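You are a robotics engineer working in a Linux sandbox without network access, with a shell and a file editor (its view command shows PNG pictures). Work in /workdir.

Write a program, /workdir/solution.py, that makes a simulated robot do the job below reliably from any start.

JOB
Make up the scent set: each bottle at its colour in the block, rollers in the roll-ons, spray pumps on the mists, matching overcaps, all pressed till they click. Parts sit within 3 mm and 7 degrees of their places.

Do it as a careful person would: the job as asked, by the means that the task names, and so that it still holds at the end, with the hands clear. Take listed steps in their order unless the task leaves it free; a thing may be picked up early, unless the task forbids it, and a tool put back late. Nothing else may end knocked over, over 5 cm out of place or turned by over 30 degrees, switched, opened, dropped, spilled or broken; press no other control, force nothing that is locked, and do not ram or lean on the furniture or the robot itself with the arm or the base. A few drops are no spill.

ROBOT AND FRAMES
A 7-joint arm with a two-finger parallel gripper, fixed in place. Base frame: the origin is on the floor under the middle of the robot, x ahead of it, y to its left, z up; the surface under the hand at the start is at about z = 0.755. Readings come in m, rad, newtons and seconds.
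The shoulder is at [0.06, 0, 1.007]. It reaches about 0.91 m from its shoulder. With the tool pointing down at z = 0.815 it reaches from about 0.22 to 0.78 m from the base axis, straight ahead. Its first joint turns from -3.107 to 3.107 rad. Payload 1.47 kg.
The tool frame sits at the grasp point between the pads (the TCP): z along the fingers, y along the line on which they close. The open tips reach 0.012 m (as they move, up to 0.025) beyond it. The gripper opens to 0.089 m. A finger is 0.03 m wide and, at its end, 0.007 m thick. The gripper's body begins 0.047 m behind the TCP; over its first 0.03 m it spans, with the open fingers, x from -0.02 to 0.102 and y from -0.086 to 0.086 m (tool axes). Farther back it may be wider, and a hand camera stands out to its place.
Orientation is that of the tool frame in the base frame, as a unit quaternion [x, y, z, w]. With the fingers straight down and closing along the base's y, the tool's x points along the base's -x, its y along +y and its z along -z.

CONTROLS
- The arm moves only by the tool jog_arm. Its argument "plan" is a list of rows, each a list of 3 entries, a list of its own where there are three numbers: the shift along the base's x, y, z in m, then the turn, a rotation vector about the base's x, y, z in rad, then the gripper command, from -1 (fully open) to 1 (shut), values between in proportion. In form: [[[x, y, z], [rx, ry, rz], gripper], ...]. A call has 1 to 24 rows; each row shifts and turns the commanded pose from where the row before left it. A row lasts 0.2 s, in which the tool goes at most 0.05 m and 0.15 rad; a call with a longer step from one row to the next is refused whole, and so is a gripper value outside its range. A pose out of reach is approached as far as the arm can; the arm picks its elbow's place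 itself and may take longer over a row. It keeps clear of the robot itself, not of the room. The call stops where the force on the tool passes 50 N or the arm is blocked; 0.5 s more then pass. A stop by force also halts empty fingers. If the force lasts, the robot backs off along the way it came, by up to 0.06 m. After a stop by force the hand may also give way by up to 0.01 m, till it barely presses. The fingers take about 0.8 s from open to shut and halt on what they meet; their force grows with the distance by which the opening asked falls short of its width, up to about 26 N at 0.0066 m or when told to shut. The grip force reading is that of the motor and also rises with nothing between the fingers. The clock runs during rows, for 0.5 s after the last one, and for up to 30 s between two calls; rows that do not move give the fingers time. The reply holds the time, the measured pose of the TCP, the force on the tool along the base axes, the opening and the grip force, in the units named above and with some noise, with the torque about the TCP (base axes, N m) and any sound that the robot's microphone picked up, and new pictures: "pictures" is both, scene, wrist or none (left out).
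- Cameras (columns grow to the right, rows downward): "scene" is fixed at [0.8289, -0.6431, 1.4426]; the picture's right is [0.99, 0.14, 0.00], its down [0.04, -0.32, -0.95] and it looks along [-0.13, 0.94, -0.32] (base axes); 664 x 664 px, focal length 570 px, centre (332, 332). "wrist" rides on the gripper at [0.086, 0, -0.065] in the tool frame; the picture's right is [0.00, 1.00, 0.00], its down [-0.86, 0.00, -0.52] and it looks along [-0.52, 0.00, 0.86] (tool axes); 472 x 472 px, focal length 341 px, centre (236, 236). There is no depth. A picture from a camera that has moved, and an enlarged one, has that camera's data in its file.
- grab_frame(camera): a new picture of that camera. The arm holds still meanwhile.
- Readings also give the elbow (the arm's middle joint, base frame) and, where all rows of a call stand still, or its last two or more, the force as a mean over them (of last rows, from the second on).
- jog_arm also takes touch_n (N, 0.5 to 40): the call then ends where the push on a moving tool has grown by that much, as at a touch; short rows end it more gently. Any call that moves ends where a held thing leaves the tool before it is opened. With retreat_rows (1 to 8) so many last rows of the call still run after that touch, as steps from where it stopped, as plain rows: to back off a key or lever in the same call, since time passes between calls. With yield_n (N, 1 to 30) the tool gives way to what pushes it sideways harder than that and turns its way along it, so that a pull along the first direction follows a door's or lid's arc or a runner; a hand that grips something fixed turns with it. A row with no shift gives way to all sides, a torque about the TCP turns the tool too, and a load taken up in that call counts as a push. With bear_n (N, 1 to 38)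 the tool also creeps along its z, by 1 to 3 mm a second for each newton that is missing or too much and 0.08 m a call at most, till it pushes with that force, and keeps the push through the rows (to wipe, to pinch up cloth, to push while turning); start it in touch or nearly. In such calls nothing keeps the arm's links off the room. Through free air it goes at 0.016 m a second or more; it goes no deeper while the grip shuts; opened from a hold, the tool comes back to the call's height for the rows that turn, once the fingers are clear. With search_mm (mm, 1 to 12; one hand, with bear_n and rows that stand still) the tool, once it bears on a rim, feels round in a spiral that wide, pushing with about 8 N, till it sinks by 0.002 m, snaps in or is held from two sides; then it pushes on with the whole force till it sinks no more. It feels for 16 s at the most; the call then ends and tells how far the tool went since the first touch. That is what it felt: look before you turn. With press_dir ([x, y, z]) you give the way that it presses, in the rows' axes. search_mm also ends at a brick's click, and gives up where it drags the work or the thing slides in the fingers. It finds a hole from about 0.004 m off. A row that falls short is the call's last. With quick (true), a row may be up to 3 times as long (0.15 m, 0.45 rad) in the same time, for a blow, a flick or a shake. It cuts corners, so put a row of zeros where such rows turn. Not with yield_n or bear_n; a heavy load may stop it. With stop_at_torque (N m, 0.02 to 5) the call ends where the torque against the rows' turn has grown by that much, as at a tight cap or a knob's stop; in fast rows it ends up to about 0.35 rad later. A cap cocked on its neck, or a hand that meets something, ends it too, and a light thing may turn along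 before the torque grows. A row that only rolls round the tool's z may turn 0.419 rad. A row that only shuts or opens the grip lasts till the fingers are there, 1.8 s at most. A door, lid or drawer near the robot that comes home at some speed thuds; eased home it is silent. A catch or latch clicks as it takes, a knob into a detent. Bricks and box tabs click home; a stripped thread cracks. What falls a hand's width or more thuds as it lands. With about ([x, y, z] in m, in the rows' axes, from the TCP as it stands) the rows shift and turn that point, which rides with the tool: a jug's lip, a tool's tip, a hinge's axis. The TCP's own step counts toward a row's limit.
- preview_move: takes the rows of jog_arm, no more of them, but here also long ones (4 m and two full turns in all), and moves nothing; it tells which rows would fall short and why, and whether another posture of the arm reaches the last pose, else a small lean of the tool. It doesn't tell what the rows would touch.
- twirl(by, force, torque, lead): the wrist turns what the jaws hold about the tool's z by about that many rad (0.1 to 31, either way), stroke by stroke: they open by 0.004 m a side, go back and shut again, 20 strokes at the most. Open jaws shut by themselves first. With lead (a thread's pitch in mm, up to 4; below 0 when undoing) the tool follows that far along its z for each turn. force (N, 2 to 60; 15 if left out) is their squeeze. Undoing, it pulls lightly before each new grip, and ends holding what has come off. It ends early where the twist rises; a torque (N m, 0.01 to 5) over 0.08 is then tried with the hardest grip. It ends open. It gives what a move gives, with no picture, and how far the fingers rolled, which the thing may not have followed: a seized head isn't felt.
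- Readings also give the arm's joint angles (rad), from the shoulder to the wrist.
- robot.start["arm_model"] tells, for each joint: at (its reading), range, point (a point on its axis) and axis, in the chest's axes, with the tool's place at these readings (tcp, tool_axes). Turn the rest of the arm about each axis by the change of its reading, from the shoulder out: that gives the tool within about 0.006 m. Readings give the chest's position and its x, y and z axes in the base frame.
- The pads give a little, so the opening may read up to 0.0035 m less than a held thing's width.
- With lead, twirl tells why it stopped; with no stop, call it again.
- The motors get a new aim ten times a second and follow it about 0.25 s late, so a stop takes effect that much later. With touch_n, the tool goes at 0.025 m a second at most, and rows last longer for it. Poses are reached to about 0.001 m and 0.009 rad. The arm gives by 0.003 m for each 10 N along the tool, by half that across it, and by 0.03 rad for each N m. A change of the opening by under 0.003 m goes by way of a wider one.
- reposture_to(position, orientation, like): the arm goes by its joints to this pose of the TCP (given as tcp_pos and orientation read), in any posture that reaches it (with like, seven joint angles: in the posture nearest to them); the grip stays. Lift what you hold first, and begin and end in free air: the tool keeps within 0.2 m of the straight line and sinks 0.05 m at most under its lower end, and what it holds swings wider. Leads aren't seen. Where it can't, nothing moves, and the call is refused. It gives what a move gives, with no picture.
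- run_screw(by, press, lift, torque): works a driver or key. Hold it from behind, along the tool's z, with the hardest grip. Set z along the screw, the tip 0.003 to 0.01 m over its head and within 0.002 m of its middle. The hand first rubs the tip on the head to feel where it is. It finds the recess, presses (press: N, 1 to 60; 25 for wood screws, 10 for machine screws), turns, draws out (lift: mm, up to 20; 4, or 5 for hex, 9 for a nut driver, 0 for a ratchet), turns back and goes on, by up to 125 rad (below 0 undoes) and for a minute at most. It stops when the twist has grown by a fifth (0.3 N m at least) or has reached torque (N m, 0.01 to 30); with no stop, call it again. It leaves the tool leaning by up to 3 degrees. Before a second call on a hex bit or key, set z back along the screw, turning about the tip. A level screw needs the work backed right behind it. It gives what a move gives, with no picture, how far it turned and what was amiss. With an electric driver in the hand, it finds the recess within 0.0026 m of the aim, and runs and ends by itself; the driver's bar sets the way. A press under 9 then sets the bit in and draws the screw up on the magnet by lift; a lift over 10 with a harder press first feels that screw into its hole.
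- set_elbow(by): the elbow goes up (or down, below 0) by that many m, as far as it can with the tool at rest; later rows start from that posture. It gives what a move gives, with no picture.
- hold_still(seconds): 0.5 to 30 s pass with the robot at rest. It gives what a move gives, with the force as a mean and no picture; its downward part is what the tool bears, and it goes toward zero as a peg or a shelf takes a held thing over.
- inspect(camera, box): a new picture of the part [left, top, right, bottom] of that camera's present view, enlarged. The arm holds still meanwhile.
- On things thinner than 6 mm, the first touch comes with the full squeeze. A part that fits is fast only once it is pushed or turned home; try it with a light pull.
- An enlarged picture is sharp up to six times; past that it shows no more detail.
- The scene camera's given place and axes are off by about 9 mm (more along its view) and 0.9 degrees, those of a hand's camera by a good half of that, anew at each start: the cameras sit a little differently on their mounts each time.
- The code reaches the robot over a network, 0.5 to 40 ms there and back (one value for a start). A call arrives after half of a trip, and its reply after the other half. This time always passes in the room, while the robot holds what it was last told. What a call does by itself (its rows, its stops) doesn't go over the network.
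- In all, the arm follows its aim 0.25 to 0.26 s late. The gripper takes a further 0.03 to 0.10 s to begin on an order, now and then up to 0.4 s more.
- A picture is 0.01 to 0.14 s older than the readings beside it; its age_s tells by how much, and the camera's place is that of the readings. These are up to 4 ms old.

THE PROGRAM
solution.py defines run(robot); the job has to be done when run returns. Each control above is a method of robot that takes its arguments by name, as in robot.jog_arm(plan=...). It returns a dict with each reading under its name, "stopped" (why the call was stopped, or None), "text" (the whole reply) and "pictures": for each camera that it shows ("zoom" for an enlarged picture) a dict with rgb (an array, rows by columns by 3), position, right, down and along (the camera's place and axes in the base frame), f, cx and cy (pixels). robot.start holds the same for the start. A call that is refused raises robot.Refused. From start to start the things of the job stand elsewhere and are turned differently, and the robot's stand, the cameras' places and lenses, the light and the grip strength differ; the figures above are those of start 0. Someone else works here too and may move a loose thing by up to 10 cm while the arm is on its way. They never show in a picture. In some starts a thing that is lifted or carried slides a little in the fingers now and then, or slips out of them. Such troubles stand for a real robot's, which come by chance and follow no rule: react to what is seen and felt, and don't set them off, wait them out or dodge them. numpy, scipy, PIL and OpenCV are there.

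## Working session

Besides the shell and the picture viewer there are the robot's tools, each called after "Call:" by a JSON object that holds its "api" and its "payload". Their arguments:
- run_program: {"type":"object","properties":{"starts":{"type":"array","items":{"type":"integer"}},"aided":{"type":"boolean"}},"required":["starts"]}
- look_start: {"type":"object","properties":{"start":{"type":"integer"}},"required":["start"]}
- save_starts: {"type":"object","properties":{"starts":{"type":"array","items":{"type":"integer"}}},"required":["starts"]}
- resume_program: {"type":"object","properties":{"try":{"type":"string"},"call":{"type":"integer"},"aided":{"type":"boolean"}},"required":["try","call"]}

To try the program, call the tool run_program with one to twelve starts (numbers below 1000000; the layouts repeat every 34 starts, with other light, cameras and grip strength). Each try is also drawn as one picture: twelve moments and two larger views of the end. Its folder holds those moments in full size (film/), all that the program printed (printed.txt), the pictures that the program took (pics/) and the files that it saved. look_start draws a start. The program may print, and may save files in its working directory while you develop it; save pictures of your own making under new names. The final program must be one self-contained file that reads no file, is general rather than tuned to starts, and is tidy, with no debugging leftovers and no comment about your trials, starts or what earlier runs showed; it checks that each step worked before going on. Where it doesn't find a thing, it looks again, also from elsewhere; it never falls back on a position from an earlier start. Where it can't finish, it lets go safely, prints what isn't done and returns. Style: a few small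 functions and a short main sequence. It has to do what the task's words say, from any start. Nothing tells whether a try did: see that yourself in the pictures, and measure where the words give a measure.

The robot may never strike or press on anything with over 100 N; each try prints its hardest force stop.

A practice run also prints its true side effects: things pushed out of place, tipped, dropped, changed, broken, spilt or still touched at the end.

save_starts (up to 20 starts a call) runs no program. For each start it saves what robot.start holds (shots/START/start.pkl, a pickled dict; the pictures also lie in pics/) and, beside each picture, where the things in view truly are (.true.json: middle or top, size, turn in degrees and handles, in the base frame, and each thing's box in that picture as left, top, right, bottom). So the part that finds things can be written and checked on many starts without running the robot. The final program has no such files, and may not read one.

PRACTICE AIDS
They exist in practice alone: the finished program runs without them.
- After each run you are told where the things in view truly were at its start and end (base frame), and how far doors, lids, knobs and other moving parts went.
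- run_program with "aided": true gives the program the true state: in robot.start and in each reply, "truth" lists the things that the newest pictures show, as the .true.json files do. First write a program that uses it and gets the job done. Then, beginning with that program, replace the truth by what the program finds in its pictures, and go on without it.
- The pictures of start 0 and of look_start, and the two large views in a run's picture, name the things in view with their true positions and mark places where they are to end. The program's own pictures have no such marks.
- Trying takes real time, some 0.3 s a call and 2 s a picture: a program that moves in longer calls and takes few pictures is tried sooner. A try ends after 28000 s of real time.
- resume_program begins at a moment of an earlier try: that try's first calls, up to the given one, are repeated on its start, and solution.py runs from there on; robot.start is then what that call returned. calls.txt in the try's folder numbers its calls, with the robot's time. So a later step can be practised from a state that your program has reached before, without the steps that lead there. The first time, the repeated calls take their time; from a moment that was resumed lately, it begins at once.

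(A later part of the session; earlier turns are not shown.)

```bash
cd /workdir; ls; ls dev; wc -l dev/sol.py; sed -n 1,420p dev/sol.py
```

```text
dev
mont.py
pics
runs
shots
solution.py
start0
tab.py
tab2.py
__pycache__
calib.pkl
cand.py
data.py
data2.py
exp.py
fit.py
fits.pkl
kin.py
relief.py
rl.py
sol.py
sol_v0.py
sweep.py
t1.py
t10.py
t11.py
t12.py
t13.py
t14.py
t15.py
t16.py
t17.py
t18.py
t19.py
t2.py
t20.py
t21.py
t22.py
t23.py
t24.py
t25.py
t26.py
t3.py
t4.py
t5.py
t6.py
t6b.py
t7.py
t8.py
t9.py
vis.py
wrap.py
1224 dev/sol.py
"""Makes up the scent set: bottles into the block, then rollers, spray pumps and overcaps.

The wrist camera surveys the bench and is calibrated on the block's colour patches. Parts are
measured by fitting their turned outlines to close-ups from three sides; everything else on the
bench goes into a height map. Each grasp is chosen so that the hand is clear both at the part and
at its seat. A part that cannot be gripped that way is first laid down on a free spot.
"""
from collections import Counter
from dataclasses import dataclass, replace
from functools import cache
from itertools import product

import cv2
import numpy as np
from scipy.optimize import least_squares
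from scipy.spatial.transform import Rotation

cv2.setNumThreads(1)
RNG = np.random.default_rng(0)
MM = 1e-3
X, Y, UP = np.eye(3)

# Hue in degrees, tolerance and least saturation of each colour after white balance.
COLOURS = {"pink": (340, 18, 0.33), "blue": (213, 18, 0.5), "yellow": (45, 8, 0.6),
           "purple": (263, 18, 0.33), "green": (135, 18, 0.3)}
WOOD, SHADED = (32, 14, 0.3), (0, 1, 2)

# The block: its top and the floor of its holes over the table, and offsets from the patches.
BLOCK_TOP, HOLE_FLOOR, PITCH, HOLE_OFFSET = 27.5 * MM, 9 * MM, 50 * MM, 28.35 * MM
BLOCK_OUTLINE = np.array([[-130, -24], [130, -24], [130, 57], [-130, 57]]) * MM
BOARD_TOP = 9 * MM
LEVELS = np.array([0, BOARD_TOP, BLOCK_TOP])

# Maps of the bench: corner in the base frame, side and cell size.
MAP_CORNER, MAP_SIZE, CELL = np.array([-0.26, -0.3]), 1.26, 1.5 * MM

# The hand: pads in tool x and z, play beside a part, and heights over the table.
PAD_MIDDLE, PAD_TIPS = 5.5 * MM, np.array([[-15, 0, 25], [15, 0, 25]]) * MM
OPEN, PLAY = 0.089, 3.5 * MM
TRAVEL, HOVER = 0.155, 0.105
STILL, SPINS = np.zeros((2, 3)), np.radians(np.arange(0, 360, 15))

# Rings of the survey: distance from the shoulder, first and last bearing in degrees, pictures, pitch.
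RINGS = (0.36, 0, 95, 6, 0.0), (0.5, 98, -6, 9, 0.0), (0.64, -8, 100, 10, 0.0), (0.78, 100, -8, 10, -0.09)

# Scores at which a fit counts as a part and as beyond doubt; tries for each part; seconds for the job.
SEATED_SCORE, LEAST_SCORE, SURE_SCORE, TRIES, TIME_LIMIT = 0.4, 0.6, 0.68, 7, 3600


class Setback(Exception):
    """A step did not work out and has to be tried afresh."""


class Refusal(Setback):
    """The robot would not make a move."""


class Loss(Setback):
    """Something is no longer where it was, so that the bench has to be surveyed again."""


# ---------------------------------------------------------------- geometry

def unit(v):
    v = np.asarray(v, float)
    return v / np.maximum(np.linalg.norm(v, axis=-1, keepdims=True), 1e-12)


def heading(angle):
    return np.stack([np.cos(angle), np.sin(angle), 0 * angle], -1)


def frame(z, x):
    """Axes as columns, with the given z and an x as near to the given one as can be."""
    z = unit(z)
    y = unit(np.cross(z, x))
    return np.stack([np.cross(y, z), y, z], -1)


def turn(rotvec):
    return Rotation.from_rotvec(rotvec).as_matrix()


def apart(a, b):
    """Level distance between two points."""
    return np.linalg.norm(a[..., :2] - b[..., :2], axis=-1)


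def ramp(value, zero, one):
    return np.clip((value - zero) / (one - zero), 0, 1)


def blur(image, sigma):
    return cv2.GaussianBlur(image, (0, 0), sigma)


def disc(radius):
    return cv2.getStructuringElement(cv2.MORPH_ELLIPSE, (2 * radius + 1,) * 2)


# ---------------------------------------------------------------- the parts

class Shape:
    """A turned part, given in mm by height over its foot and radius.

    rims are circles that show as edges, bands are (from, to, weight) stretches in the part's own
    colour, seat is the foot's final height over the table and entry where it meets its host.
    """

    def __init__(self, name, outline, rims, bands, seat, entry):
        self.name, self.seat, self.entry = name, seat * MM, entry * MM
        self.heights, self.radii = np.array(outline, float).T * MM
        self.length = self.heights[-1]
        marks = np.array([*side_marks(outline), *rim_marks(rims), *self.band_marks(bands)], np.float32)
        self.points, self.tangents = marks[:, :3] * MM, marks[:, 3:6] * MM
        self.on_side, self.paint = marks[:, 6], marks[:, 7]
        self.visible = self.visibility()
        self.points[:, 0] -= self.length / 2

    def radius(self, height):
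        return np.interp(height, self.heights, self.radii, left=0, right=0)

    def band_marks(self, bands):
        for low, high, weight in bands:
            for h, angle in product(np.linspace(low, high, 3), (-0.95, 0, 0.95)):
                r = self.radius(h * MM) / MM
                yield h, r * np.cos(angle), r * np.sin(angle), 0, 0, 0, 0, weight

    def visibility(self):
        """Which marks the part itself leaves in sight, for elevations in steps of 5 degrees."""
        elevation, way = np.radians(np.arange(-90, 91, 5))[:, None, None], np.arange(1, 60) * MM
        height = self.points[:, :1] + way * np.sin(elevation)
        radius = np.hypot(self.points[:, 1:2] + way * np.cos(elevation), self.points[:, 2:])
        return ~(radius < self.radius(height) - 0.25 * MM).any(2)

    def depth(self, axis):
        """How far the lowest point is under the middle."""
        rise = axis[..., 2:]
        return np.max(self.radii * np.sqrt(abs(1 - rise ** 2)) - (self.heights - self.length / 2) * rise, -1)


def side_marks(outline):
    for (h0, r0), (h1, r1) in zip(outline, outline[1:]):
        count = int(np.ceil((h1 - h0) / 3.5)) if h1 - h0 > 2 else 0
        for step, side in product(range(count), (-1, 1)):
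            dh, dr = (h1 - h0) / count, (r1 - r0) / count
            yield h0 + (step + 0.5) * dh, 0, side * (r0 + (step + 0.5) * dr), dh, 0, side * dr, 1, 0


def rim_marks(rims):
    for h, r in rims:
        step = np.pi / np.ceil(0.7 * r)
        for angle in np.arange(step / 2, 2 * np.pi, step):
            x, y = r * np.cos(angle), r * np.sin(angle)
            yield h, x, y, 0, -y * step, x * step, 0, 0


def overcap(height):
    return Shape("overcap", [(0, 12.4), (height - 1, 12.4), (height, 11.5)],
                 [(0, 12.4), (0, 9.6), (height - 0.7, 12.2)], [(2, height - 3, 1)], seat=57.5, entry=86)


BOTTLE = Shape("bottle", [(0, 10.5), (1.5, 12), (47.3, 12), (48, 11), (48, 7.2), (60, 7.2)],
               [(0.7, 11.4), (16.5, 12.1), (44.7, 12.1), (60, 7.1), (60, 4.9)],
               [(18, 43, 1), (3, 13, -0.5), (51, 59, -0.5)], seat=9, entry=27.5)
ROLLER = Shape("roller", [(0, 3.5), (1.8, 4.8), (7.3, 4.8), (7.3, 7.2), (16.8, 7.2), (19, 5.7), (19, 4.9),
                          (21.3, 3.7), (23, 0)],
               [(0.5, 4), (7.3, 7.2), (16.8, 7.2), (19, 5)], [(9, 16, 0.5), (17, 18.5, 1)], seat=61.7, entry=69)
PUMP = Shape("spray pump", [(0, 1), (2, 1.6), (35, 1.6), (40, 4.2), (46, 4.2), (46, 9.4), (58.2, 9.4), (60, 7.6),
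                            (60, 6.5), (71, 6.5), (72, 5.5)],
             [(0, 1), (46, 9.4), (58.5, 9.3), (71.5, 6.2)], [(3, 33, 0.5), (62, 71.7, 1)], seat=13.8, entry=69)
ROLL_ON_CAP, MIST_CAP = overcap(33), overcap(37)


@dataclass(eq=False)
class Part:
    """A part's middle and its axis from foot to top, in the base frame or, when held, the tool's."""
    shape: Shape
    colour: str | None
    middle: np.ndarray
    axis: np.ndarray
    score: float = 0.0

    def cloud(self):
        """Points that fill the part."""
        height = np.linspace(0, self.shape.length, round(self.shape.length / (2 * MM)))[:, None, None]
        ring = heading(np.arange(16) * np.pi / 8) @ frame(self.axis, [0.3, 0.5, 0.1]).T
        offsets = self.shape.radius(height) * np.r_[ring, 0.55 * ring, 0.1 * ring[::4]]
        return np.concatenate(self.middle + (height - self.shape.length / 2) * self.axis + offsets)

    def covers(self, point, margin):
        return apart(self.cloud(), point).min() < margin

    def moved(self, position, axes):
        return replace(self, middle=position + axes @ self.middle, axis=axes @ self.axis)

    def seen_from(self, position, axes):
        return self.moved(-axes.T @ position, axes.T)


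# ---------------------------------------------------------------- pictures

@dataclass
class Lens:
    """How the wrist camera's true place and axes differ from the given ones, in tool axes."""
    shift: np.ndarray
    twist: np.ndarray
    white: np.ndarray
    fingers: np.ndarray = None


class View:
    def __init__(self, picture, tool_axes, lens):
        self.rgb, self.tool_axes, self.lens = picture["rgb"], tool_axes, lens
        self.given = np.array(picture["position"]), frame(picture["along"], picture["right"])
        self.f = picture["f"]
        self.matrix = np.array([[self.f, 0, picture["cx"] - 0.5], [0, self.f, picture["cy"] - 0.5], [0, 0, 1]])

    @property
    def eye(self):
        return self.given[0] + self.tool_axes @ self.lens.shift

    @property
    def projection(self):
        return self.matrix @ self.given[1].T @ self.tool_axes @ self.lens.twist.T @ self.tool_axes.T

    def image(self):
        return (self.rgb / self.lens.white).astype(np.float32)

    def project(self, points):
        rays = (points - self.eye) @ self.projection.T
        return rays[..., :2] / np.maximum(rays[..., 2:], 1e-3)

    def on_level(self, pixels, level):
        rays = np.insert(np.asarray(pixels, float), 2, 1, axis=-1) @ np.linalg.inv(self.projection).T
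        return self.eye + rays * (level - self.eye[2]) / rays[..., 2:]

    def resample(self, image, origin, right, down, size, outside=0):
        """The image as it falls on a plane, given by its first pixel and the steps to the next ones."""
        warp = self.projection @ np.stack([right, down, origin - self.eye], 1)
        return cv2.warpPerspective(image, warp, size, flags=cv2.INTER_LINEAR | cv2.WARP_INVERSE_MAP,
                                   borderValue=(outside,) * 4)

    def background(self, points, margin=4):
        """The pixels that show neither the open fingers nor these points."""
        mask, pixels = np.zeros(self.rgb.shape[:2], np.uint8), self.project(points).round().astype(int)
        mask[tuple(pixels[((pixels >= 0) & (pixels < len(mask))).all(1)].T[::-1])] = 1
        return (cv2.dilate(mask, disc(margin)) == 0) & ~self.lens.fingers


def likeness(image, colour):
    """How well each pixel matches a colour, given by name or as in COLOURS; None stands for white."""
    hue, saturation, value = cv2.split(cv2.cvtColor(image, cv2.COLOR_RGB2HSV))
    if colour is None:
        return ramp(saturation, 0.22, 0.13) * ramp(value, 0.28, 0.42)
    own, tolerance, least = COLOURS.get(colour, colour)
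    off = abs((hue - own + 180) % 360 - 180) / tolerance
    return ramp(off, 1.25, 0.75) * ramp(saturation, least - 0.05, least + 0.05) * ramp(value, 0.05, 0.1)


def gradients(image):
    return cv2.Sobel(image, -1, 1, 0, scale=1 / 8), cv2.Sobel(image, -1, 0, 1, scale=1 / 8)


def edge_field(image):
    """Edge directions as doubled angles, with faint and strong edges brought to a like strength."""
    gx, gy = map(np.nan_to_num, gradients(blur(np.log(image + 0.1), 0.8)))
    doubled = cv2.merge([(gx * gx - gy * gy).sum(2), 2 * (gx * gy).sum(2)])
    strength = np.sqrt(np.hypot(doubled[..., 0], doubled[..., 1])) + 1e-6
    return doubled / (strength * (blur(strength, 3) + 0.5 * strength + 0.015))[..., None]


def white_blobs(image):
    """High on small white things, low on plain surfaces and straight edges."""
    gx, gy = gradients(blur(np.log(image[..., 1] + 0.15), 0.7))
    xx, xy, yy = (blur(term, 3) for term in (gx * gx, gx * gy, gy * gy))
    weakest = np.sqrt(np.maximum((xx + yy) / 2 - np.hypot((xx - yy) / 2, xy), 0))
    return np.tanh(weakest / 0.04) * blur(likeness(image, None), 2) ** 2


# ---------------------------------------------------------------- fitting parts to pictures

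class Focus:
    """Views re-aimed at one spot, in which many poses of a shape can be scored at once."""

    def __init__(self, views, spot, half, pixel, colour, softness, gap=np.inf):
        self.spot, self.size, self.gap, tiles, cameras = spot, 2 * int(half / pixel), gap, [], []
        for view in views:
            axes, distance = frame(spot - view.eye, view.tool_axes[:, 1]), np.linalg.norm(spot - view.eye)
            right, down = axes.T[:2] * pixel
            image = blur(view.image(), 0.4 * view.f * pixel / distance)
            image = view.resample(image, spot - (right + down) * self.size / 2, right, down, (self.size,) * 2, np.nan)
            tiles.append(blur(np.dstack([edge_field(image), likeness(np.nan_to_num(image), colour)]), softness))
            cameras.append((view.eye - spot, axes * [distance / pixel, distance / pixel, 1]))
        self.tiles = np.concatenate(tiles)
        self.eyes, self.cameras = (np.array(column, np.float32) for column in zip(*cameras))

    def project(self, shape, middles, axes):
        """Pixels, tangents and visibility of the shape's marks, by view, pose and mark."""
        axes = axes.astype(np.float32)
        to_eye = self.eyes[:, None] - (middles - self.spot).astype(np.float32)
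        along = np.sum(to_eye * axes, -1, keepdims=True)
        across = to_eye - along * axes
        distance = np.linalg.norm(across, axis=-1, keepdims=True) + 1e-6
        basis = np.stack([np.broadcast_to(axes, across.shape), across / distance, np.cross(axes, across) / distance], 2)
        basis = (basis @ self.cameras[:, None]).swapaxes(2, 3)
        bulge = shape.on_side * shape.points[:, 2] ** 3 / 2 / np.maximum(distance, 0.03) ** 2
        rays = basis @ shape.points.T + basis[..., 2:] * bulge[:, :, None] - (to_eye @ self.cameras)[..., None]
        x, y = np.moveaxis(rays[:, :, :2] / rays[:, :, 2:], 2, 0) + self.size / 2
        elevation = (np.arctan2(along - shape.points[:, 0], distance) * 36 / np.pi + 18.5).astype(int)
        tx, ty = np.moveaxis(basis[:, :, :2] @ shape.tangents.T, 2, 0)
        visible = shape.visible & (abs(shape.points[:, 2]) < self.gap)
        return x, y, tx, ty, visible[elevation, np.arange(len(shape.points))]

    def score(self, shape, middles, axes):
        x, y, tx, ty, seen = self.project(shape, middles, axes)
        y = y.clip(0, self.size - 1) + self.size * np.arange(len(y), dtype=np.float32)[:, None, None]
        found = cv2.remap(self.tiles, np.concatenate(x), np.concatenate(y), cv2.INTER_LINEAR).reshape(*x.shape, 3)
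        length = np.hypot(tx, ty)
        agreement = (found[..., 0] * (ty * ty - tx * tx) - found[..., 1] * 2 * tx * ty) / (length + 1e-6)
        edges = (agreement * seen).sum(2) / (length * seen).sum(2)
        paint = (found[..., 2] * seen) @ shape.paint / (seen @ np.maximum(shape.paint, 0) + 1e-3)
        return (edges + 0.3 * paint).mean(0)


def climb(score, middles, axes, spreads, lever, keep, brood=16):
    """Improves each of the best few poses by ever smaller random steps. Returns middles, axes and scores."""
    scores = np.concatenate([score(middles[n:n + 500], axes[n:n + 500]) for n in range(0, len(axes), 500)])
    best = np.argsort(-scores)[:keep]
    middles, axes, scores = middles[best], axes[best], scores[best]
    for spread in spreads:
        steps = RNG.normal(0, spread, (2, brood, *axes.shape)) * RNG.uniform(0.2, 1.3, (brood, len(axes), 1))
        new_middles, new_axes = middles + steps[0], unit(axes + steps[1] / lever)
        new_scores = score(new_middles.reshape(-1, 3), new_axes.reshape(-1, 3)).reshape(brood, -1)
        best = np.r_[scores[None], new_scores].argmax(0), np.arange(len(axes))
        middles, axes, scores = (np.r_[old[None], new][best] for old, new in
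                                 ((middles, new_middles), (axes, new_axes), (scores, new_scores)))
    order = np.argsort(-scores)
    return middles[order], axes[order], scores[order]


def resting_poses(shape, spot, table, lying):
    """Random ways for the shape to lie or lean over the spot, or else to stand on either end."""
    count = int(1e5 * shape.length) + 1000 if lying else 1000
    lean = RNG.normal(0, 0.3, count) * (RNG.random(count) < 0.4)
    tilt = (np.pi / 2 + lean if lying else RNG.choice([0, np.pi], count, p=[0.7, 0.3]))[:, None]
    axes = heading(RNG.uniform(0, 2 * np.pi, count)) * np.sin(tilt) + UP * np.cos(tilt)
    middles = spot + RNG.normal(0, 4 * MM, (count, 3)) + axes * RNG.uniform(-0.45, 0.3, (count, 1)) * shape.length
    middles[:, 2] = table + RNG.choice(LEVELS, count, p=[0.5, 0.42, 0.08]) + shape.depth(axes)
    return middles, axes


def fit_resting(views, spot, table, shape, colour):
    """The best lying and the best standing pose of a shape at the spot."""
    def on(place, half, pixel, softness):
        focus = Focus(views, place, half, pixel, colour, softness)
        def score(middles, axes):
            gap = middles[:, 2] - shape.depth(axes) - table
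            afloat = ramp(abs(gap[:, None] - LEVELS).min(1), 2.5 * MM, 7 * MM)
            on_tip = ramp(axes[:, 2], -0.4, -0.7) * (shape.radii[-1] == 0)
            return focus.score(shape, middles, axes) - 20 * np.maximum(0, -2 * MM - gap) - 0.05 * afloat - 0.1 * on_tip
        return score
    rough, lever = on(spot, 0.025 + 0.7 * shape.length, shape.radii.max() / 18, 1.8), shape.length / 3
    for lying, keep in ((True, 40), (False, 12)):
        poses = climb(rough, *resting_poses(shape, spot, table, lying), np.geomspace(2, 0.8, 5) * MM, lever, keep, 10)
        poses = climb(rough, np.r_[poses[0], poses[0]], np.r_[poses[1], -poses[1]], [0.7 * MM] * 3, lever, keep // 3)
        sharp = on(poses[0][0], 0.02 + shape.length / 2, 0.25 * MM, 1.0)
        poses = climb(sharp, *poses[:2], np.geomspace(0.8, 0.3, 5) * MM, lever, keep // 4)
        middles, axes, scores = climb(sharp, *poses[:2], np.geomspace(0.4, 0.07, 9) * MM, lever, 2, 20)
        if axes[0, 2] > 0.98:
            middles, axes, _ = climb(sharp, middles[:1], UP[None], np.geomspace(0.4, 0.07, 6) * MM, np.inf, 1, 20)
        yield Part(shape, colour, middles[0], axes[0], scores[0])


def fit_in_place(views, part):
    """The best score of a part within about a millimetre of where it should be."""
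    focus = Focus(views, part.middle, 0.045, 0.3 * MM, part.colour, 1.2)
    def score(middles, axes):
        return focus.score(part.shape, middles, axes) - 0.03 * np.sum((middles - part.middle) ** 2, 1) / MM ** 2
    return climb(score, part.middle[None], part.axis[None], [0.5 * MM] * 4, np.inf, 1, 40)[2][0]


def fit_held(view, part, closing):
    """Where a part is between pads that close along the given direction: as given, unless it has clearly slid."""
    in_plane, lever = np.eye(3) - np.outer(closing, closing), part.shape.length / 3
    def on(pixel):
        focus = Focus([view], part.middle, 0.05, pixel, part.colour or SHADED, 1.5, 0.85 * part.shape.radii.max())
        def score(middles, axes):
            off = middles - part.middle
            astray = (off @ closing / MM) ** 2 + (axes @ closing / 0.03) ** 2
            slid = np.linalg.norm(off * [2, 2, 1], axis=1) / (10 * MM) + np.linalg.norm(axes - part.axis, axis=1) / 0.3
            return focus.score(part.shape, middles, axes) - 0.03 * astray - 0.05 * slid
        return score
    spread = RNG.random((2500, 1))
    middles = part.middle + spread * RNG.normal(0, 8 * MM, (2500, 3)) @ in_plane
    axes = unit(part.axis + spread * RNG.normal(0, 0.2, (2500, 3)) @ in_plane)
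    middles, axes, _ = climb(on(0.5 * MM), middles, axes, np.geomspace(1.2, 0.4, 5) * MM, lever, 20)
    sharp = on(0.2 * MM)
    middles, axes, scores = climb(sharp, middles, axes, np.geomspace(0.6, 0.07, 12) * MM, lever, 6, 24)
    unmoved = climb(sharp, part.middle[None], part.axis[None], [0.25 * MM] * 3, lever, 1, 40)[2]
    if scores[0] < unmoved[0] + 0.09:
        return part
    return replace(part, middle=middles[0], axis=axes[0])


# ---------------------------------------------------------------- the block

@dataclass
class Block:
    """The block's frame: its origin is the middle patch, x runs along the patches, y to the holes."""
    origin: np.ndarray
    yaw: float
    order: list

    def point(self, x, y):
        return self.origin + x * heading(self.yaw) + y * heading(self.yaw + np.pi / 2)

    def place(self, colour, y=0.0):
        return self.point(PITCH * (self.order.index(colour) - 2), y)
```

```bash
cd /workdir; sed -n 420,830p dev/sol.py
```

```text
    def outline(self, margin=0.0):
        return np.array([self.point(*corner) for corner in BLOCK_OUTLINE + margin * np.sign(BLOCK_OUTLINE)])

    def cloud(self, front=-24, back=57, depth=BLOCK_TOP):
        """Points that fill the block, or its slice between two distances in mm from the patches."""
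        x, y, z = np.mgrid[-130:131:4, front:back + 1:4, 0:depth / MM + 1:4.5].reshape(3, -1, 1) * MM
        return self.point(x, y) - z * UP

    def label(self, view, pixel=0.5 * MM):
        """The strip from 40 mm before the patches to 40 mm behind them, as seen from straight above."""
        steps = (pixel * heading(self.yaw + angle) for angle in (0, np.pi / 2))
        return view.resample(view.image()[..., 1].copy(), self.point(-0.125, -0.04), *steps, (500, 160), np.nan)


def patches(view, level):
    """The view, colour and middle pixel of each colour patch that is seen whole."""
    image = blur(view.image(), 0.7)
    for colour in COLOURS:
        mask = (likeness(image, colour) > 0.4).astype(np.uint8)
        for contour in cv2.findContours(mask, cv2.RETR_EXTERNAL, cv2.CHAIN_APPROX_NONE)[0]:
            if len(contour) > 60 and 0 < contour.min() and contour.max() < len(mask) - 1:
                middle, sides, _ = cv2.minAreaRect((view.on_level(contour[:, 0], level)[:, :2] / MM).astype(np.float32))
                if 41 < max(sides) < 50 and 8 < min(sides) < 14:
                    yield view, colour, view.project(np.append(np.array(middle) * MM, level))


def guess_block(sightings, level):
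    """A first pose of the block and the order of its colours, with the holes on the darker side."""
    places = {colour: [view.on_level(pixel, level) for view, seen, pixel in sightings if seen == colour]
              for colour in COLOURS}
    if not all(places.values()):
        raise Setback("the block was not found")
    places = {colour: np.median(points, 0) for colour, points in places.items()}
    middle = np.mean(list(places.values()), 0)
    along = np.linalg.svd(np.array(list(places.values())) - middle)[2][0]
    order = sorted(places, key=lambda colour: places[colour] @ along)
    block = Block(middle, np.arctan2(along[1], along[0]), order)
    label = np.nanmedian([block.label(view) for view, _, _ in sightings], 0)
    if np.nanmedian(label[98:110]) > np.nanmedian(label[50:62]):
        return Block(middle, block.yaw + np.pi, order[::-1])
    return block


def fit_block(block, sightings, lens=None):
    """Fits the block to its patches; with a lens, also its height and the camera's mounting."""
    def misses(x):
        block.origin[:2], block.yaw = x[:2], x[2]
        if lens:
            block.origin[2], lens.shift, lens.twist = x[3], x[4:7], turn(x[7:])
        return np.concatenate([view.project(block.place(colour)) - pixel for view, colour, pixel in sightings] + [30 * x[4:]])
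    x = np.r_[block.origin[:2], block.yaw, [block.origin[2]] + [0] * 6 if lens else []]
    x = least_squares(misses, x, loss="soft_l1", x_scale=MM).x
    x = least_squares(misses, x, loss="cauchy", f_scale=0.7, x_scale=MM).x
    return np.median(abs(misses(x)))


def read_mists(block, views):
    """The two colours with the shorter word under their patch: MIST rather than ROLL-ON."""
    words = np.nanmedian([block.label(view) for view in views], 0)[46:62].reshape(16, 5, 100)
    ink = 1 - np.nanmin(words, 0) / np.nanpercentile(words, 90, axis=(0, 2))[:, None]
    ends = ink[:, 9:15].mean(1) + ink[:, -15:-9].mean(1)
    return tuple(block.order[index] for index in np.argsort(ends)[:2])


# ---------------------------------------------------------------- maps of the bench

def cells(points, cell=CELL):
    """Column and row of points in a map."""
    return ((points[..., :2] - MAP_CORNER) / cell).round().astype(int).clip(0, round(MAP_SIZE / cell) - 1)


def overlay(views, images, level, cell=CELL):
    """Sum, sum of squares and count of the images as they fall on a level. Zero pixels do not count."""
    sums = np.zeros((3, *[round(MAP_SIZE / cell)] * 2), np.float32)
    for view, image in zip(views, images):
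        corners = cells(view.on_level(list(product((0, len(image)), repeat=2)), level), cell)
        low, high = corners.min(0), corners.max(0) + 1
        tile = view.resample(image, np.append(MAP_CORNER + low * cell, level), *np.eye(3)[:2] * cell, high - low)
        for total, term in zip(sums, (tile, tile * tile, tile != 0)):
            total[low[1]:high[1], low[0]:high[0]] += term
    return sums


def places(mask, levels, cell=CELL):
    """The points of a map's chosen cells, at one level or at a level for each cell."""
    return np.c_[MAP_CORNER + cell * np.argwhere(mask)[:, ::-1], np.broadcast_to(levels, mask.shape)[mask]]


def average(views, measure, levels, known, cell=CELL):
    """For each level, a map of the views' mean of a measure, leaving out what the known points hide."""
    images = [(measure(blur(view.image(), 0.6)) + 1e-3) * view.background(known) for view in views]
    for level in levels:
        total, _, count = overlay(views, images, level, cell)
        yield total / (count + 0.3)


def likely_spots(views, table, colour, known):
    """Places where white parts or parts of a colour may be, the likeliest first."""
    cell, levels, found = 3 * MM, table + np.array([13, 22, 32, 43, 75]) * MM, []
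    measure = white_blobs if colour is None else lambda image: likeness(image, colour)
    for level, votes in zip(levels, average(views, measure, levels, known, cell)):
        votes = blur(votes, 1.3) - 0.7 * blur(votes, 8)
        peaks = (votes == cv2.dilate(votes, disc(3))) & (votes > 0.06)
        found += zip(votes[peaks], places(peaks, level, cell))
    spots = []
    for _, spot in sorted(found, key=lambda item: -item[0])[:300]:
        if not spots or apart(spot, np.array(spots)).min() > 0.018:
            spots.append(spot)
    return spots


def height_map(views, table, known):
    """Heights over the table of all that is not known: where the views' fine details coincide.

    Details that match at a low level are taken out before the high levels are tried.
    """
    details = []
    for view in views:
        grey = np.log(view.image() + 0.15).mean(2)
        details.append(np.tanh((blur(grey, 0.6) - blur(grey, 1.9)) / 0.05) * view.background(known))
    heights, best = 0.0, 0.05
    for height in np.r_[0:66:3, 66:126:4]:
        if height == 36:
            matched = places(best > 0.25, table + heights)
            details = [detail * view.background(matched, 1) for view, detail in zip(views, details)]
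        total, squares, count = overlay(views, details, table + height * MM)
        shared = blur((total * total - squares) / np.maximum(count * (count - 1), 1), 1.3)
        match = shared / (blur(squares / np.maximum(count, 1), 1.3) + 0.05) - 0.7 / np.sqrt(count + 0.1)
        heights, best = np.where(match > best, height * MM, heights), np.maximum(best, match)
    heights = cv2.medianBlur(np.where(heights > BOARD_TOP + 4 * MM, heights, 0).astype(np.float32), 3)
    _, labels, sizes, _ = cv2.connectedComponentsWithStats((heights > 0).astype(np.uint8))
    heights[sizes[labels, cv2.CC_STAT_AREA] < 20] = 0
    wood, = average(views, lambda image: likeness(image, WOOD), [table + BOARD_TOP], known)
    boards = cv2.morphologyEx((wood > 0.5).astype(np.float32), cv2.MORPH_CLOSE, disc(8))
    return np.maximum(heights, BOARD_TOP * boards)


def bare_table(views, table, known):
    """The cells in which the views show plain, bright table top."""
    def plainness(image):
        slope = np.hypot(*gradients(blur(image[..., 1], 1)))
        return likeness(image, None) * ramp(slope, 0.03, 0.01) * ramp(image[..., 1], 0.5, 0.85)
    plain, = average(views, plainness, [table], known)
    return cv2.morphologyEx((plain > 0.55).astype(np.uint8), cv2.MORPH_CLOSE, disc(2)) > 0


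def raised(heights, table, block, parts):
    """A height map with the block and the parts put in."""
    tops = np.zeros_like(heights)
    for cloud in map(Part.cloud, parts):
        np.maximum.at(tops, tuple(cells(cloud).T[::-1]), cloud[:, 2] - table)
    solid = cv2.fillConvexPoly(np.zeros_like(heights), cells(block.outline(2 * MM)), BLOCK_TOP)
    return np.max([heights, solid, cv2.dilate(tops, disc(2))], 0)


class Obstacles:
    """The heights round a place, shrunk and grown by several margins, to judge how clear the hand is."""
    MARGINS, WEIGHTS = (-2, 0, 2, 4, 7), np.array([4, 2, 0.9, 0.4, 0.2])

    def __init__(self, heights, table, place):
        self.low, high = cells(place - 0.25), cells(place + 0.25)
        near = heights[self.low[1]:high[1], self.low[0]:high[0]] + np.float32(table)
        self.layers = np.dstack([(cv2.erode if margin < 0 else cv2.dilate)(near, disc(abs(margin)))
                                 for margin in self.MARGINS])

    def cost(self, points):
        column, row = np.moveaxis((cells(points) - self.low).clip(0, np.array(self.layers.shape[1::-1]) - 1), -1, 0)
        overlap = (self.layers[row, column] - points[..., 2:]).max(-2)
        return ramp(overlap, -1.5 * MM, 0.5 * MM) @ self.WEIGHTS + 40 * overlap[..., 0].clip(0, None)


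# ---------------------------------------------------------------- the arm

class Arm:
    """The arm's kinematics, for many poses at once."""

    def __init__(self, start):
        model, chest = start["arm_model"], np.array(start["chest position"])
        self.zero, self.limits = np.array(model["at"]), np.array(model["range"]) + [0.1, -0.1]
        self.pivots, self.hinges = np.array(model["point"]) + chest, unit(model["axis"])
        self.tcp, self.tool_axes = np.array(model["tcp"]) + chest, np.array(model["tool_axes"]).T
        self.shoulder = self.pivots[0]

    def forward(self, joints):
        axes, shift, pivots, hinges = np.tile(np.eye(3), (len(joints), 1, 1)), 0, [], []
        for pivot, hinge, angles in zip(self.pivots, self.hinges, (joints - self.zero).T):
            pivots.append(axes @ pivot + shift)
            hinges.append(axes @ hinge)
            axes = axes @ turn(np.outer(angles, hinge))
            shift = pivots[-1] - axes @ pivot
        return axes @ self.tcp + shift, axes @ self.tool_axes, np.stack(pivots, 1), np.stack(hinges, 1)

    def solve(self, positions, axes):
        """Joint angles with the elbow up for each pose, and whether the pose is well within reach."""
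        wrists = positions - 0.2 * axes[:, :, 2] - self.shoulder
        rest = np.tile([0, 0.4, 0, 1.4, 0, 0.9, 0], (len(positions), 1))
        rest[:, 0] = np.arctan2(wrists[:, 1], wrists[:, 0])
        joints = rest.copy()
        for step in range(40):
            tcp, reached, pivots, hinges = self.forward(joints)
            fingers = reached[:, :, 2]
            slopes = np.dstack([np.cross(hinges, tcp[:, None] - pivots), np.cross(hinges, fingers[:, None]) / 4])[:, :6]
            pull = (rest - joints)[:, :6] * [0, 0, 0.15, 0, 0.1, 0] * (step < 32)
            miss = np.c_[positions - tcp, (axes[:, :, 2] - fingers) / 4] - np.einsum("nji,nj->ni", slopes, pull)
            damped = np.linalg.solve(slopes.swapaxes(1, 2) @ slopes + 2e-4 * np.eye(6), miss[..., None])
            change = pull + (slopes @ damped)[..., 0]
            change *= 0.35 / np.maximum(abs(change).max(1, keepdims=True), 0.35)
            joints[:, :6] = (joints[:, :6] + change).clip(*self.limits[:6].T)
        joints[:, 6] = np.arctan2(*(np.sum(axes[:, :, 0] * reached[:, :, index], 1) for index in (1, 0)))
        span = np.linalg.norm(pivots[:, 5] - self.shoulder, axis=1)
        within = (np.linalg.norm(miss, axis=1) < 2 * MM) & (abs(joints[:, 6]) < self.limits[6, 1] - 0.1)
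        return joints, within & (0.24 < span) & (span < 0.642)

    def outward(self, point):
        return unit((point - self.shoulder) * [1, 1, 0])


@cache
def hand_points(opening):
    """Points on the outside of the fingers, the gripper's body and the camera, in the tool frame."""
    pad = [(x, 25) for x in range(-15, 16, 5)] + list(product((-15, 15), (19, 12, 4, -5, -14)))
    finger = [(x, y, z) for x, z in pad for y in (0, 7)] + list(product((-8, 0, 8), [13], (17, 5)))
    finger += [(side * x, y, z) for side in (-1, 1) for x, y, z in ((14, 18, -22), (6, 28, -28), (6, 39, -37), (6, 50, -46))]
    fingers = [(x, side * (opening / MM / 2 + y), z) for x, y, z in finger for side in (-1, 1)]
    body = [(side * x, y, z) for side in (-1, 1) for x, z in ((22, -45), (38, -90), (44, -150)) for y in range(-52, 53, 13)]
    boxes = list(product((-57, 77, 110), (-22, 0, 22), (-64, -85, -105)))
    return np.array(fingers + body + boxes) * MM


def way_in(axes):
    """The direction nearest to straight up in which the pads slide past a part."""
    return unit(UP - axes[2, 1] * axes[:, 1])


def lifted(position, axes, level, held=None):
    """The position, raised till the hand and what it holds are wholly over a level."""
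    points = hand_points(OPEN) if held is None else np.r_[hand_points(OPEN), held.cloud()]
    lift = level - position[..., 2] - (axes[..., 2, :] @ points.T).min(-1)
    return position + np.multiply.outer(np.maximum(lift, 0), UP)


class Hand:
    """Moves the tool and takes the wrist camera's pictures."""

    def __init__(self, robot):
        self.robot, self.state, self.arm = robot, robot.start, Arm(robot.start)
        self.opening, self.held, self.held_width, self.clicked = OPEN, None, 0.0, False
        self.table, self.lens = 0.755, Lens(np.zeros(3), np.eye(3), np.ones(3))
        picture = robot.start["pictures"]["wrist"]
        self.eye = self.axes.T @ (picture["position"] - self.position)
        self.camera = {**picture, "axes": self.axes.T @ frame(picture["along"], picture["right"])}

    @property
    def position(self):
        return np.array(self.state["tcp_pos"])

    @property
    def axes(self):
        return Rotation.from_quat(self.state["orientation"]).as_matrix()

    def call(self, control, **arguments):
        try:
            self.state = control(**arguments)
        except self.robot.Refused as refusal:
            raise Refusal(f"a move was refused: {refusal}")
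        self.clicked |= "snap" in str(self.state.get("heard"))
        if self.held and self.state["gripper_width"] < max(self.held_width - 4 * MM, 0.6 * MM):
            self.held = None
            raise Loss("the part slipped out of the fingers")
        return self.state

    def jog(self, rows, **options):
        plan = [[list(map(float, shift)), list(map(float, rotvec)), 1 - 2 * self.opening / OPEN] for shift, rotvec in rows]
        return self.call(self.robot.jog_arm, plan=plan, **options)

    def move(self, position, axes=None, step=0.025, **options):
        """Goes in a straight line and returns how far the tool stays from the goal."""
        shift = position - self.position
        rotvec = np.zeros(3) if axes is None else Rotation.from_matrix(axes @ self.axes.T).as_rotvec()
        count = int(max(np.linalg.norm(shift) / step, np.linalg.norm(rotvec) / 0.12)) + 1
        self.jog([(shift / count, rotvec / count)] * count, **options)
        return np.linalg.norm(position - self.position)

    def feel(self, position, axes=None):
        """Moves slowly and stops at a touch."""
        return self.move(position, axes, touch_n=3)

    def grip(self, opening):
        self.opening, self.held = min(opening, OPEN), None
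        return self.jog([STILL])["gripper_width"]

    def press(self, force, **options):
        self.jog([STILL] * 7, bear_n=force, press_dir=[0, 0, -1], **options)

    def take(self, held):
        """Notes a part that the pads have just centred between them, and draws it out of its place."""
        axis = np.sign(held.axis) * Y if abs(held.axis[1]) > 0.5 else unit(held.axis * (X + UP))
        self.held, self.held_width = replace(held, middle=held.middle * (X + UP), axis=axis), self.state["gripper_width"]
        self.move(self.position + 0.025 * way_in(self.axes), step=0.008)

    def let_go(self, width):
        """Opens a little and slides off a part of that width."""
        self.grip(max(width, self.state["gripper_width"] - PLAY) + 2 * PLAY)
        self.move(self.position + 0.025 * way_in(self.axes), step=0.008)
        self.clear()

    def clear(self):
        self.rise()
        if self.opening < OPEN and not self.held:
            self.grip(OPEN)

    def aloft(self, position, axes):
        """The nearest position in reach that is high enough to travel at, and the joint angles for it."""
        position = lifted(position, axes, self.table + TRAVEL, self.held)
        positions = position - np.outer(np.linspace(0, 0.24, 13), self.arm.outward(position))
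        joints, within = self.arm.solve(positions, np.tile(axes, (len(positions), 1, 1)))
        return positions[within.argmax()], joints[within.argmax()]

    def rise(self):
        """Goes straight up clear of everything near, then on to the height for travel."""
        if lifted(self.position, self.axes, self.table + TRAVEL - 0.01, self.held)[2] > self.position[2]:
            hover, aloft = self.hover(self.position, self.axes), self.aloft(self.position, self.axes)[0]
            if apart(hover, aloft) > MM:
                self.move(hover)
            self.move(aloft)

    def hover(self, position, axes):
        return lifted(position + 0.01 * UP, axes, self.table + HOVER, self.held)

    def travel(self, position, axes):
        self.rise()
        position, joints = self.aloft(position, axes)
        try:
            self.swing(position, axes, joints)
        except Refusal:
            halfway = (joints + self.state["joint angles"]) / 2
            via, via_axes = (rows[0] for rows in self.arm.forward(halfway[None])[:2])
            self.swing(lifted(via, via_axes, self.table + TRAVEL, self.held), via_axes, halfway)
            self.swing(position, axes, joints)

    def swing(self, position, axes, joints):
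        self.call(self.robot.reposture_to, position=position.tolist(), like=joints.tolist(),
                  orientation=Rotation.from_matrix(axes).as_quat().tolist())
        if np.linalg.norm(self.position - position) > 0.01:
            raise Setback("the arm was stopped on its way")

    def go_over(self, position, axes):
        self.travel(position, axes)
        self.move(self.hover(position, axes), axes, step=0.015)

    def station(self, eye, bearing, pitch=0.0):
        """Takes a picture from a place, looking down and pitched towards the bearing."""
        along = bearing * np.sin(pitch) - UP * np.cos(pitch)
        axes = frame(along, np.cross(bearing, UP)) @ self.camera["axes"].T
        self.travel(eye - axes @ self.eye, axes)
        return View(self.robot.grab_frame(camera="wrist")["pictures"]["wrist"], self.axes, self.lens)

    def close_up(self, spot, half):
        """An enlarged picture of a spot, or of the part of the view that is nearest to it."""
        ray = self.camera["axes"].T @ (self.axes.T @ (spot - self.position) - self.eye)
        size, scale = len(self.camera["rgb"]), self.camera["f"] / max(ray[2], 0.03)
        reach = min(scale * half, size / 2)
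        pixel = (scale * ray[:2] + size / 2).clip(reach, size - reach)
        reply = self.robot.inspect(camera="wrist", box=np.r_[pixel - reach, pixel + reach].tolist())
        return View(reply["pictures"]["zoom"], self.axes, self.lens)

    def look_round(self, spot):
        """Close-ups of a spot from three sides, with the tool leaning as little as the reach allows."""
        leans, outward = np.linspace(0, 0.75, 6)[:, None], self.arm.outward(spot)
        for roll in np.array([1.6, 0, -1.6]) * np.copysign(1, self.state["joint angles"][6]):
            axes = frame(outward * np.sin(leans) - UP * np.cos(leans), outward) @ turn(roll * UP)
            positions = spot + 0.035 * axes[:, :, 0] - axes[:, :, 2] * (self.table + 0.18 - spot[2]) / np.cos(leans)
            within = self.arm.solve(positions, axes)[1]
            choice = within.argmax() if within.any() else -1
            self.travel(positions[choice], axes[choice])
            yield self.close_up(spot, 0.07)

    def carried(self):
        """The held part in the base frame."""
        return self.held.moved(self.position, self.axes)

    def check_hold(self):
        """Looks whether a part that is held by its sides has slid, and takes its new place if so."""
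        if abs(self.held.axis[1]) < 0.5:
            part = fit_held(self.close_up(self.carried().middle, 0.05), self.carried(), self.axes[:, 1])
            self.held = part.seen_from(self.position, self.axes)

    def sees(self, part, least):
        """Whether a part is in its place, by a look from where the hand is or else from three sides."""
        return (fit_in_place([self.close_up(part.middle, 0.05)], part) > least
                or fit_in_place(list(self.look_round(part.middle)), part) > least)


# ---------------------------------------------------------------- what is on the bench

class Bench:
    """The block, the loose parts, the jobs that are done and the heights of all else.

    A job is a shape and the colour of the place in the block at which it belongs.
    """

    def __init__(self, hand):
        self.hand, self.block, self.loose, self.mishaps = hand, None, [], []
        self.jobs, self.done, self.tries = [], [], Counter()
        self.heights = self.bare = None
        self.known_table, self.stale = [], True

    def seat(self, shape, colour):
        """A part as it is to end."""
        middle = self.block.place(colour, HOLE_OFFSET) + (shape.seat + shape.length / 2 - BLOCK_TOP) * UP
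```

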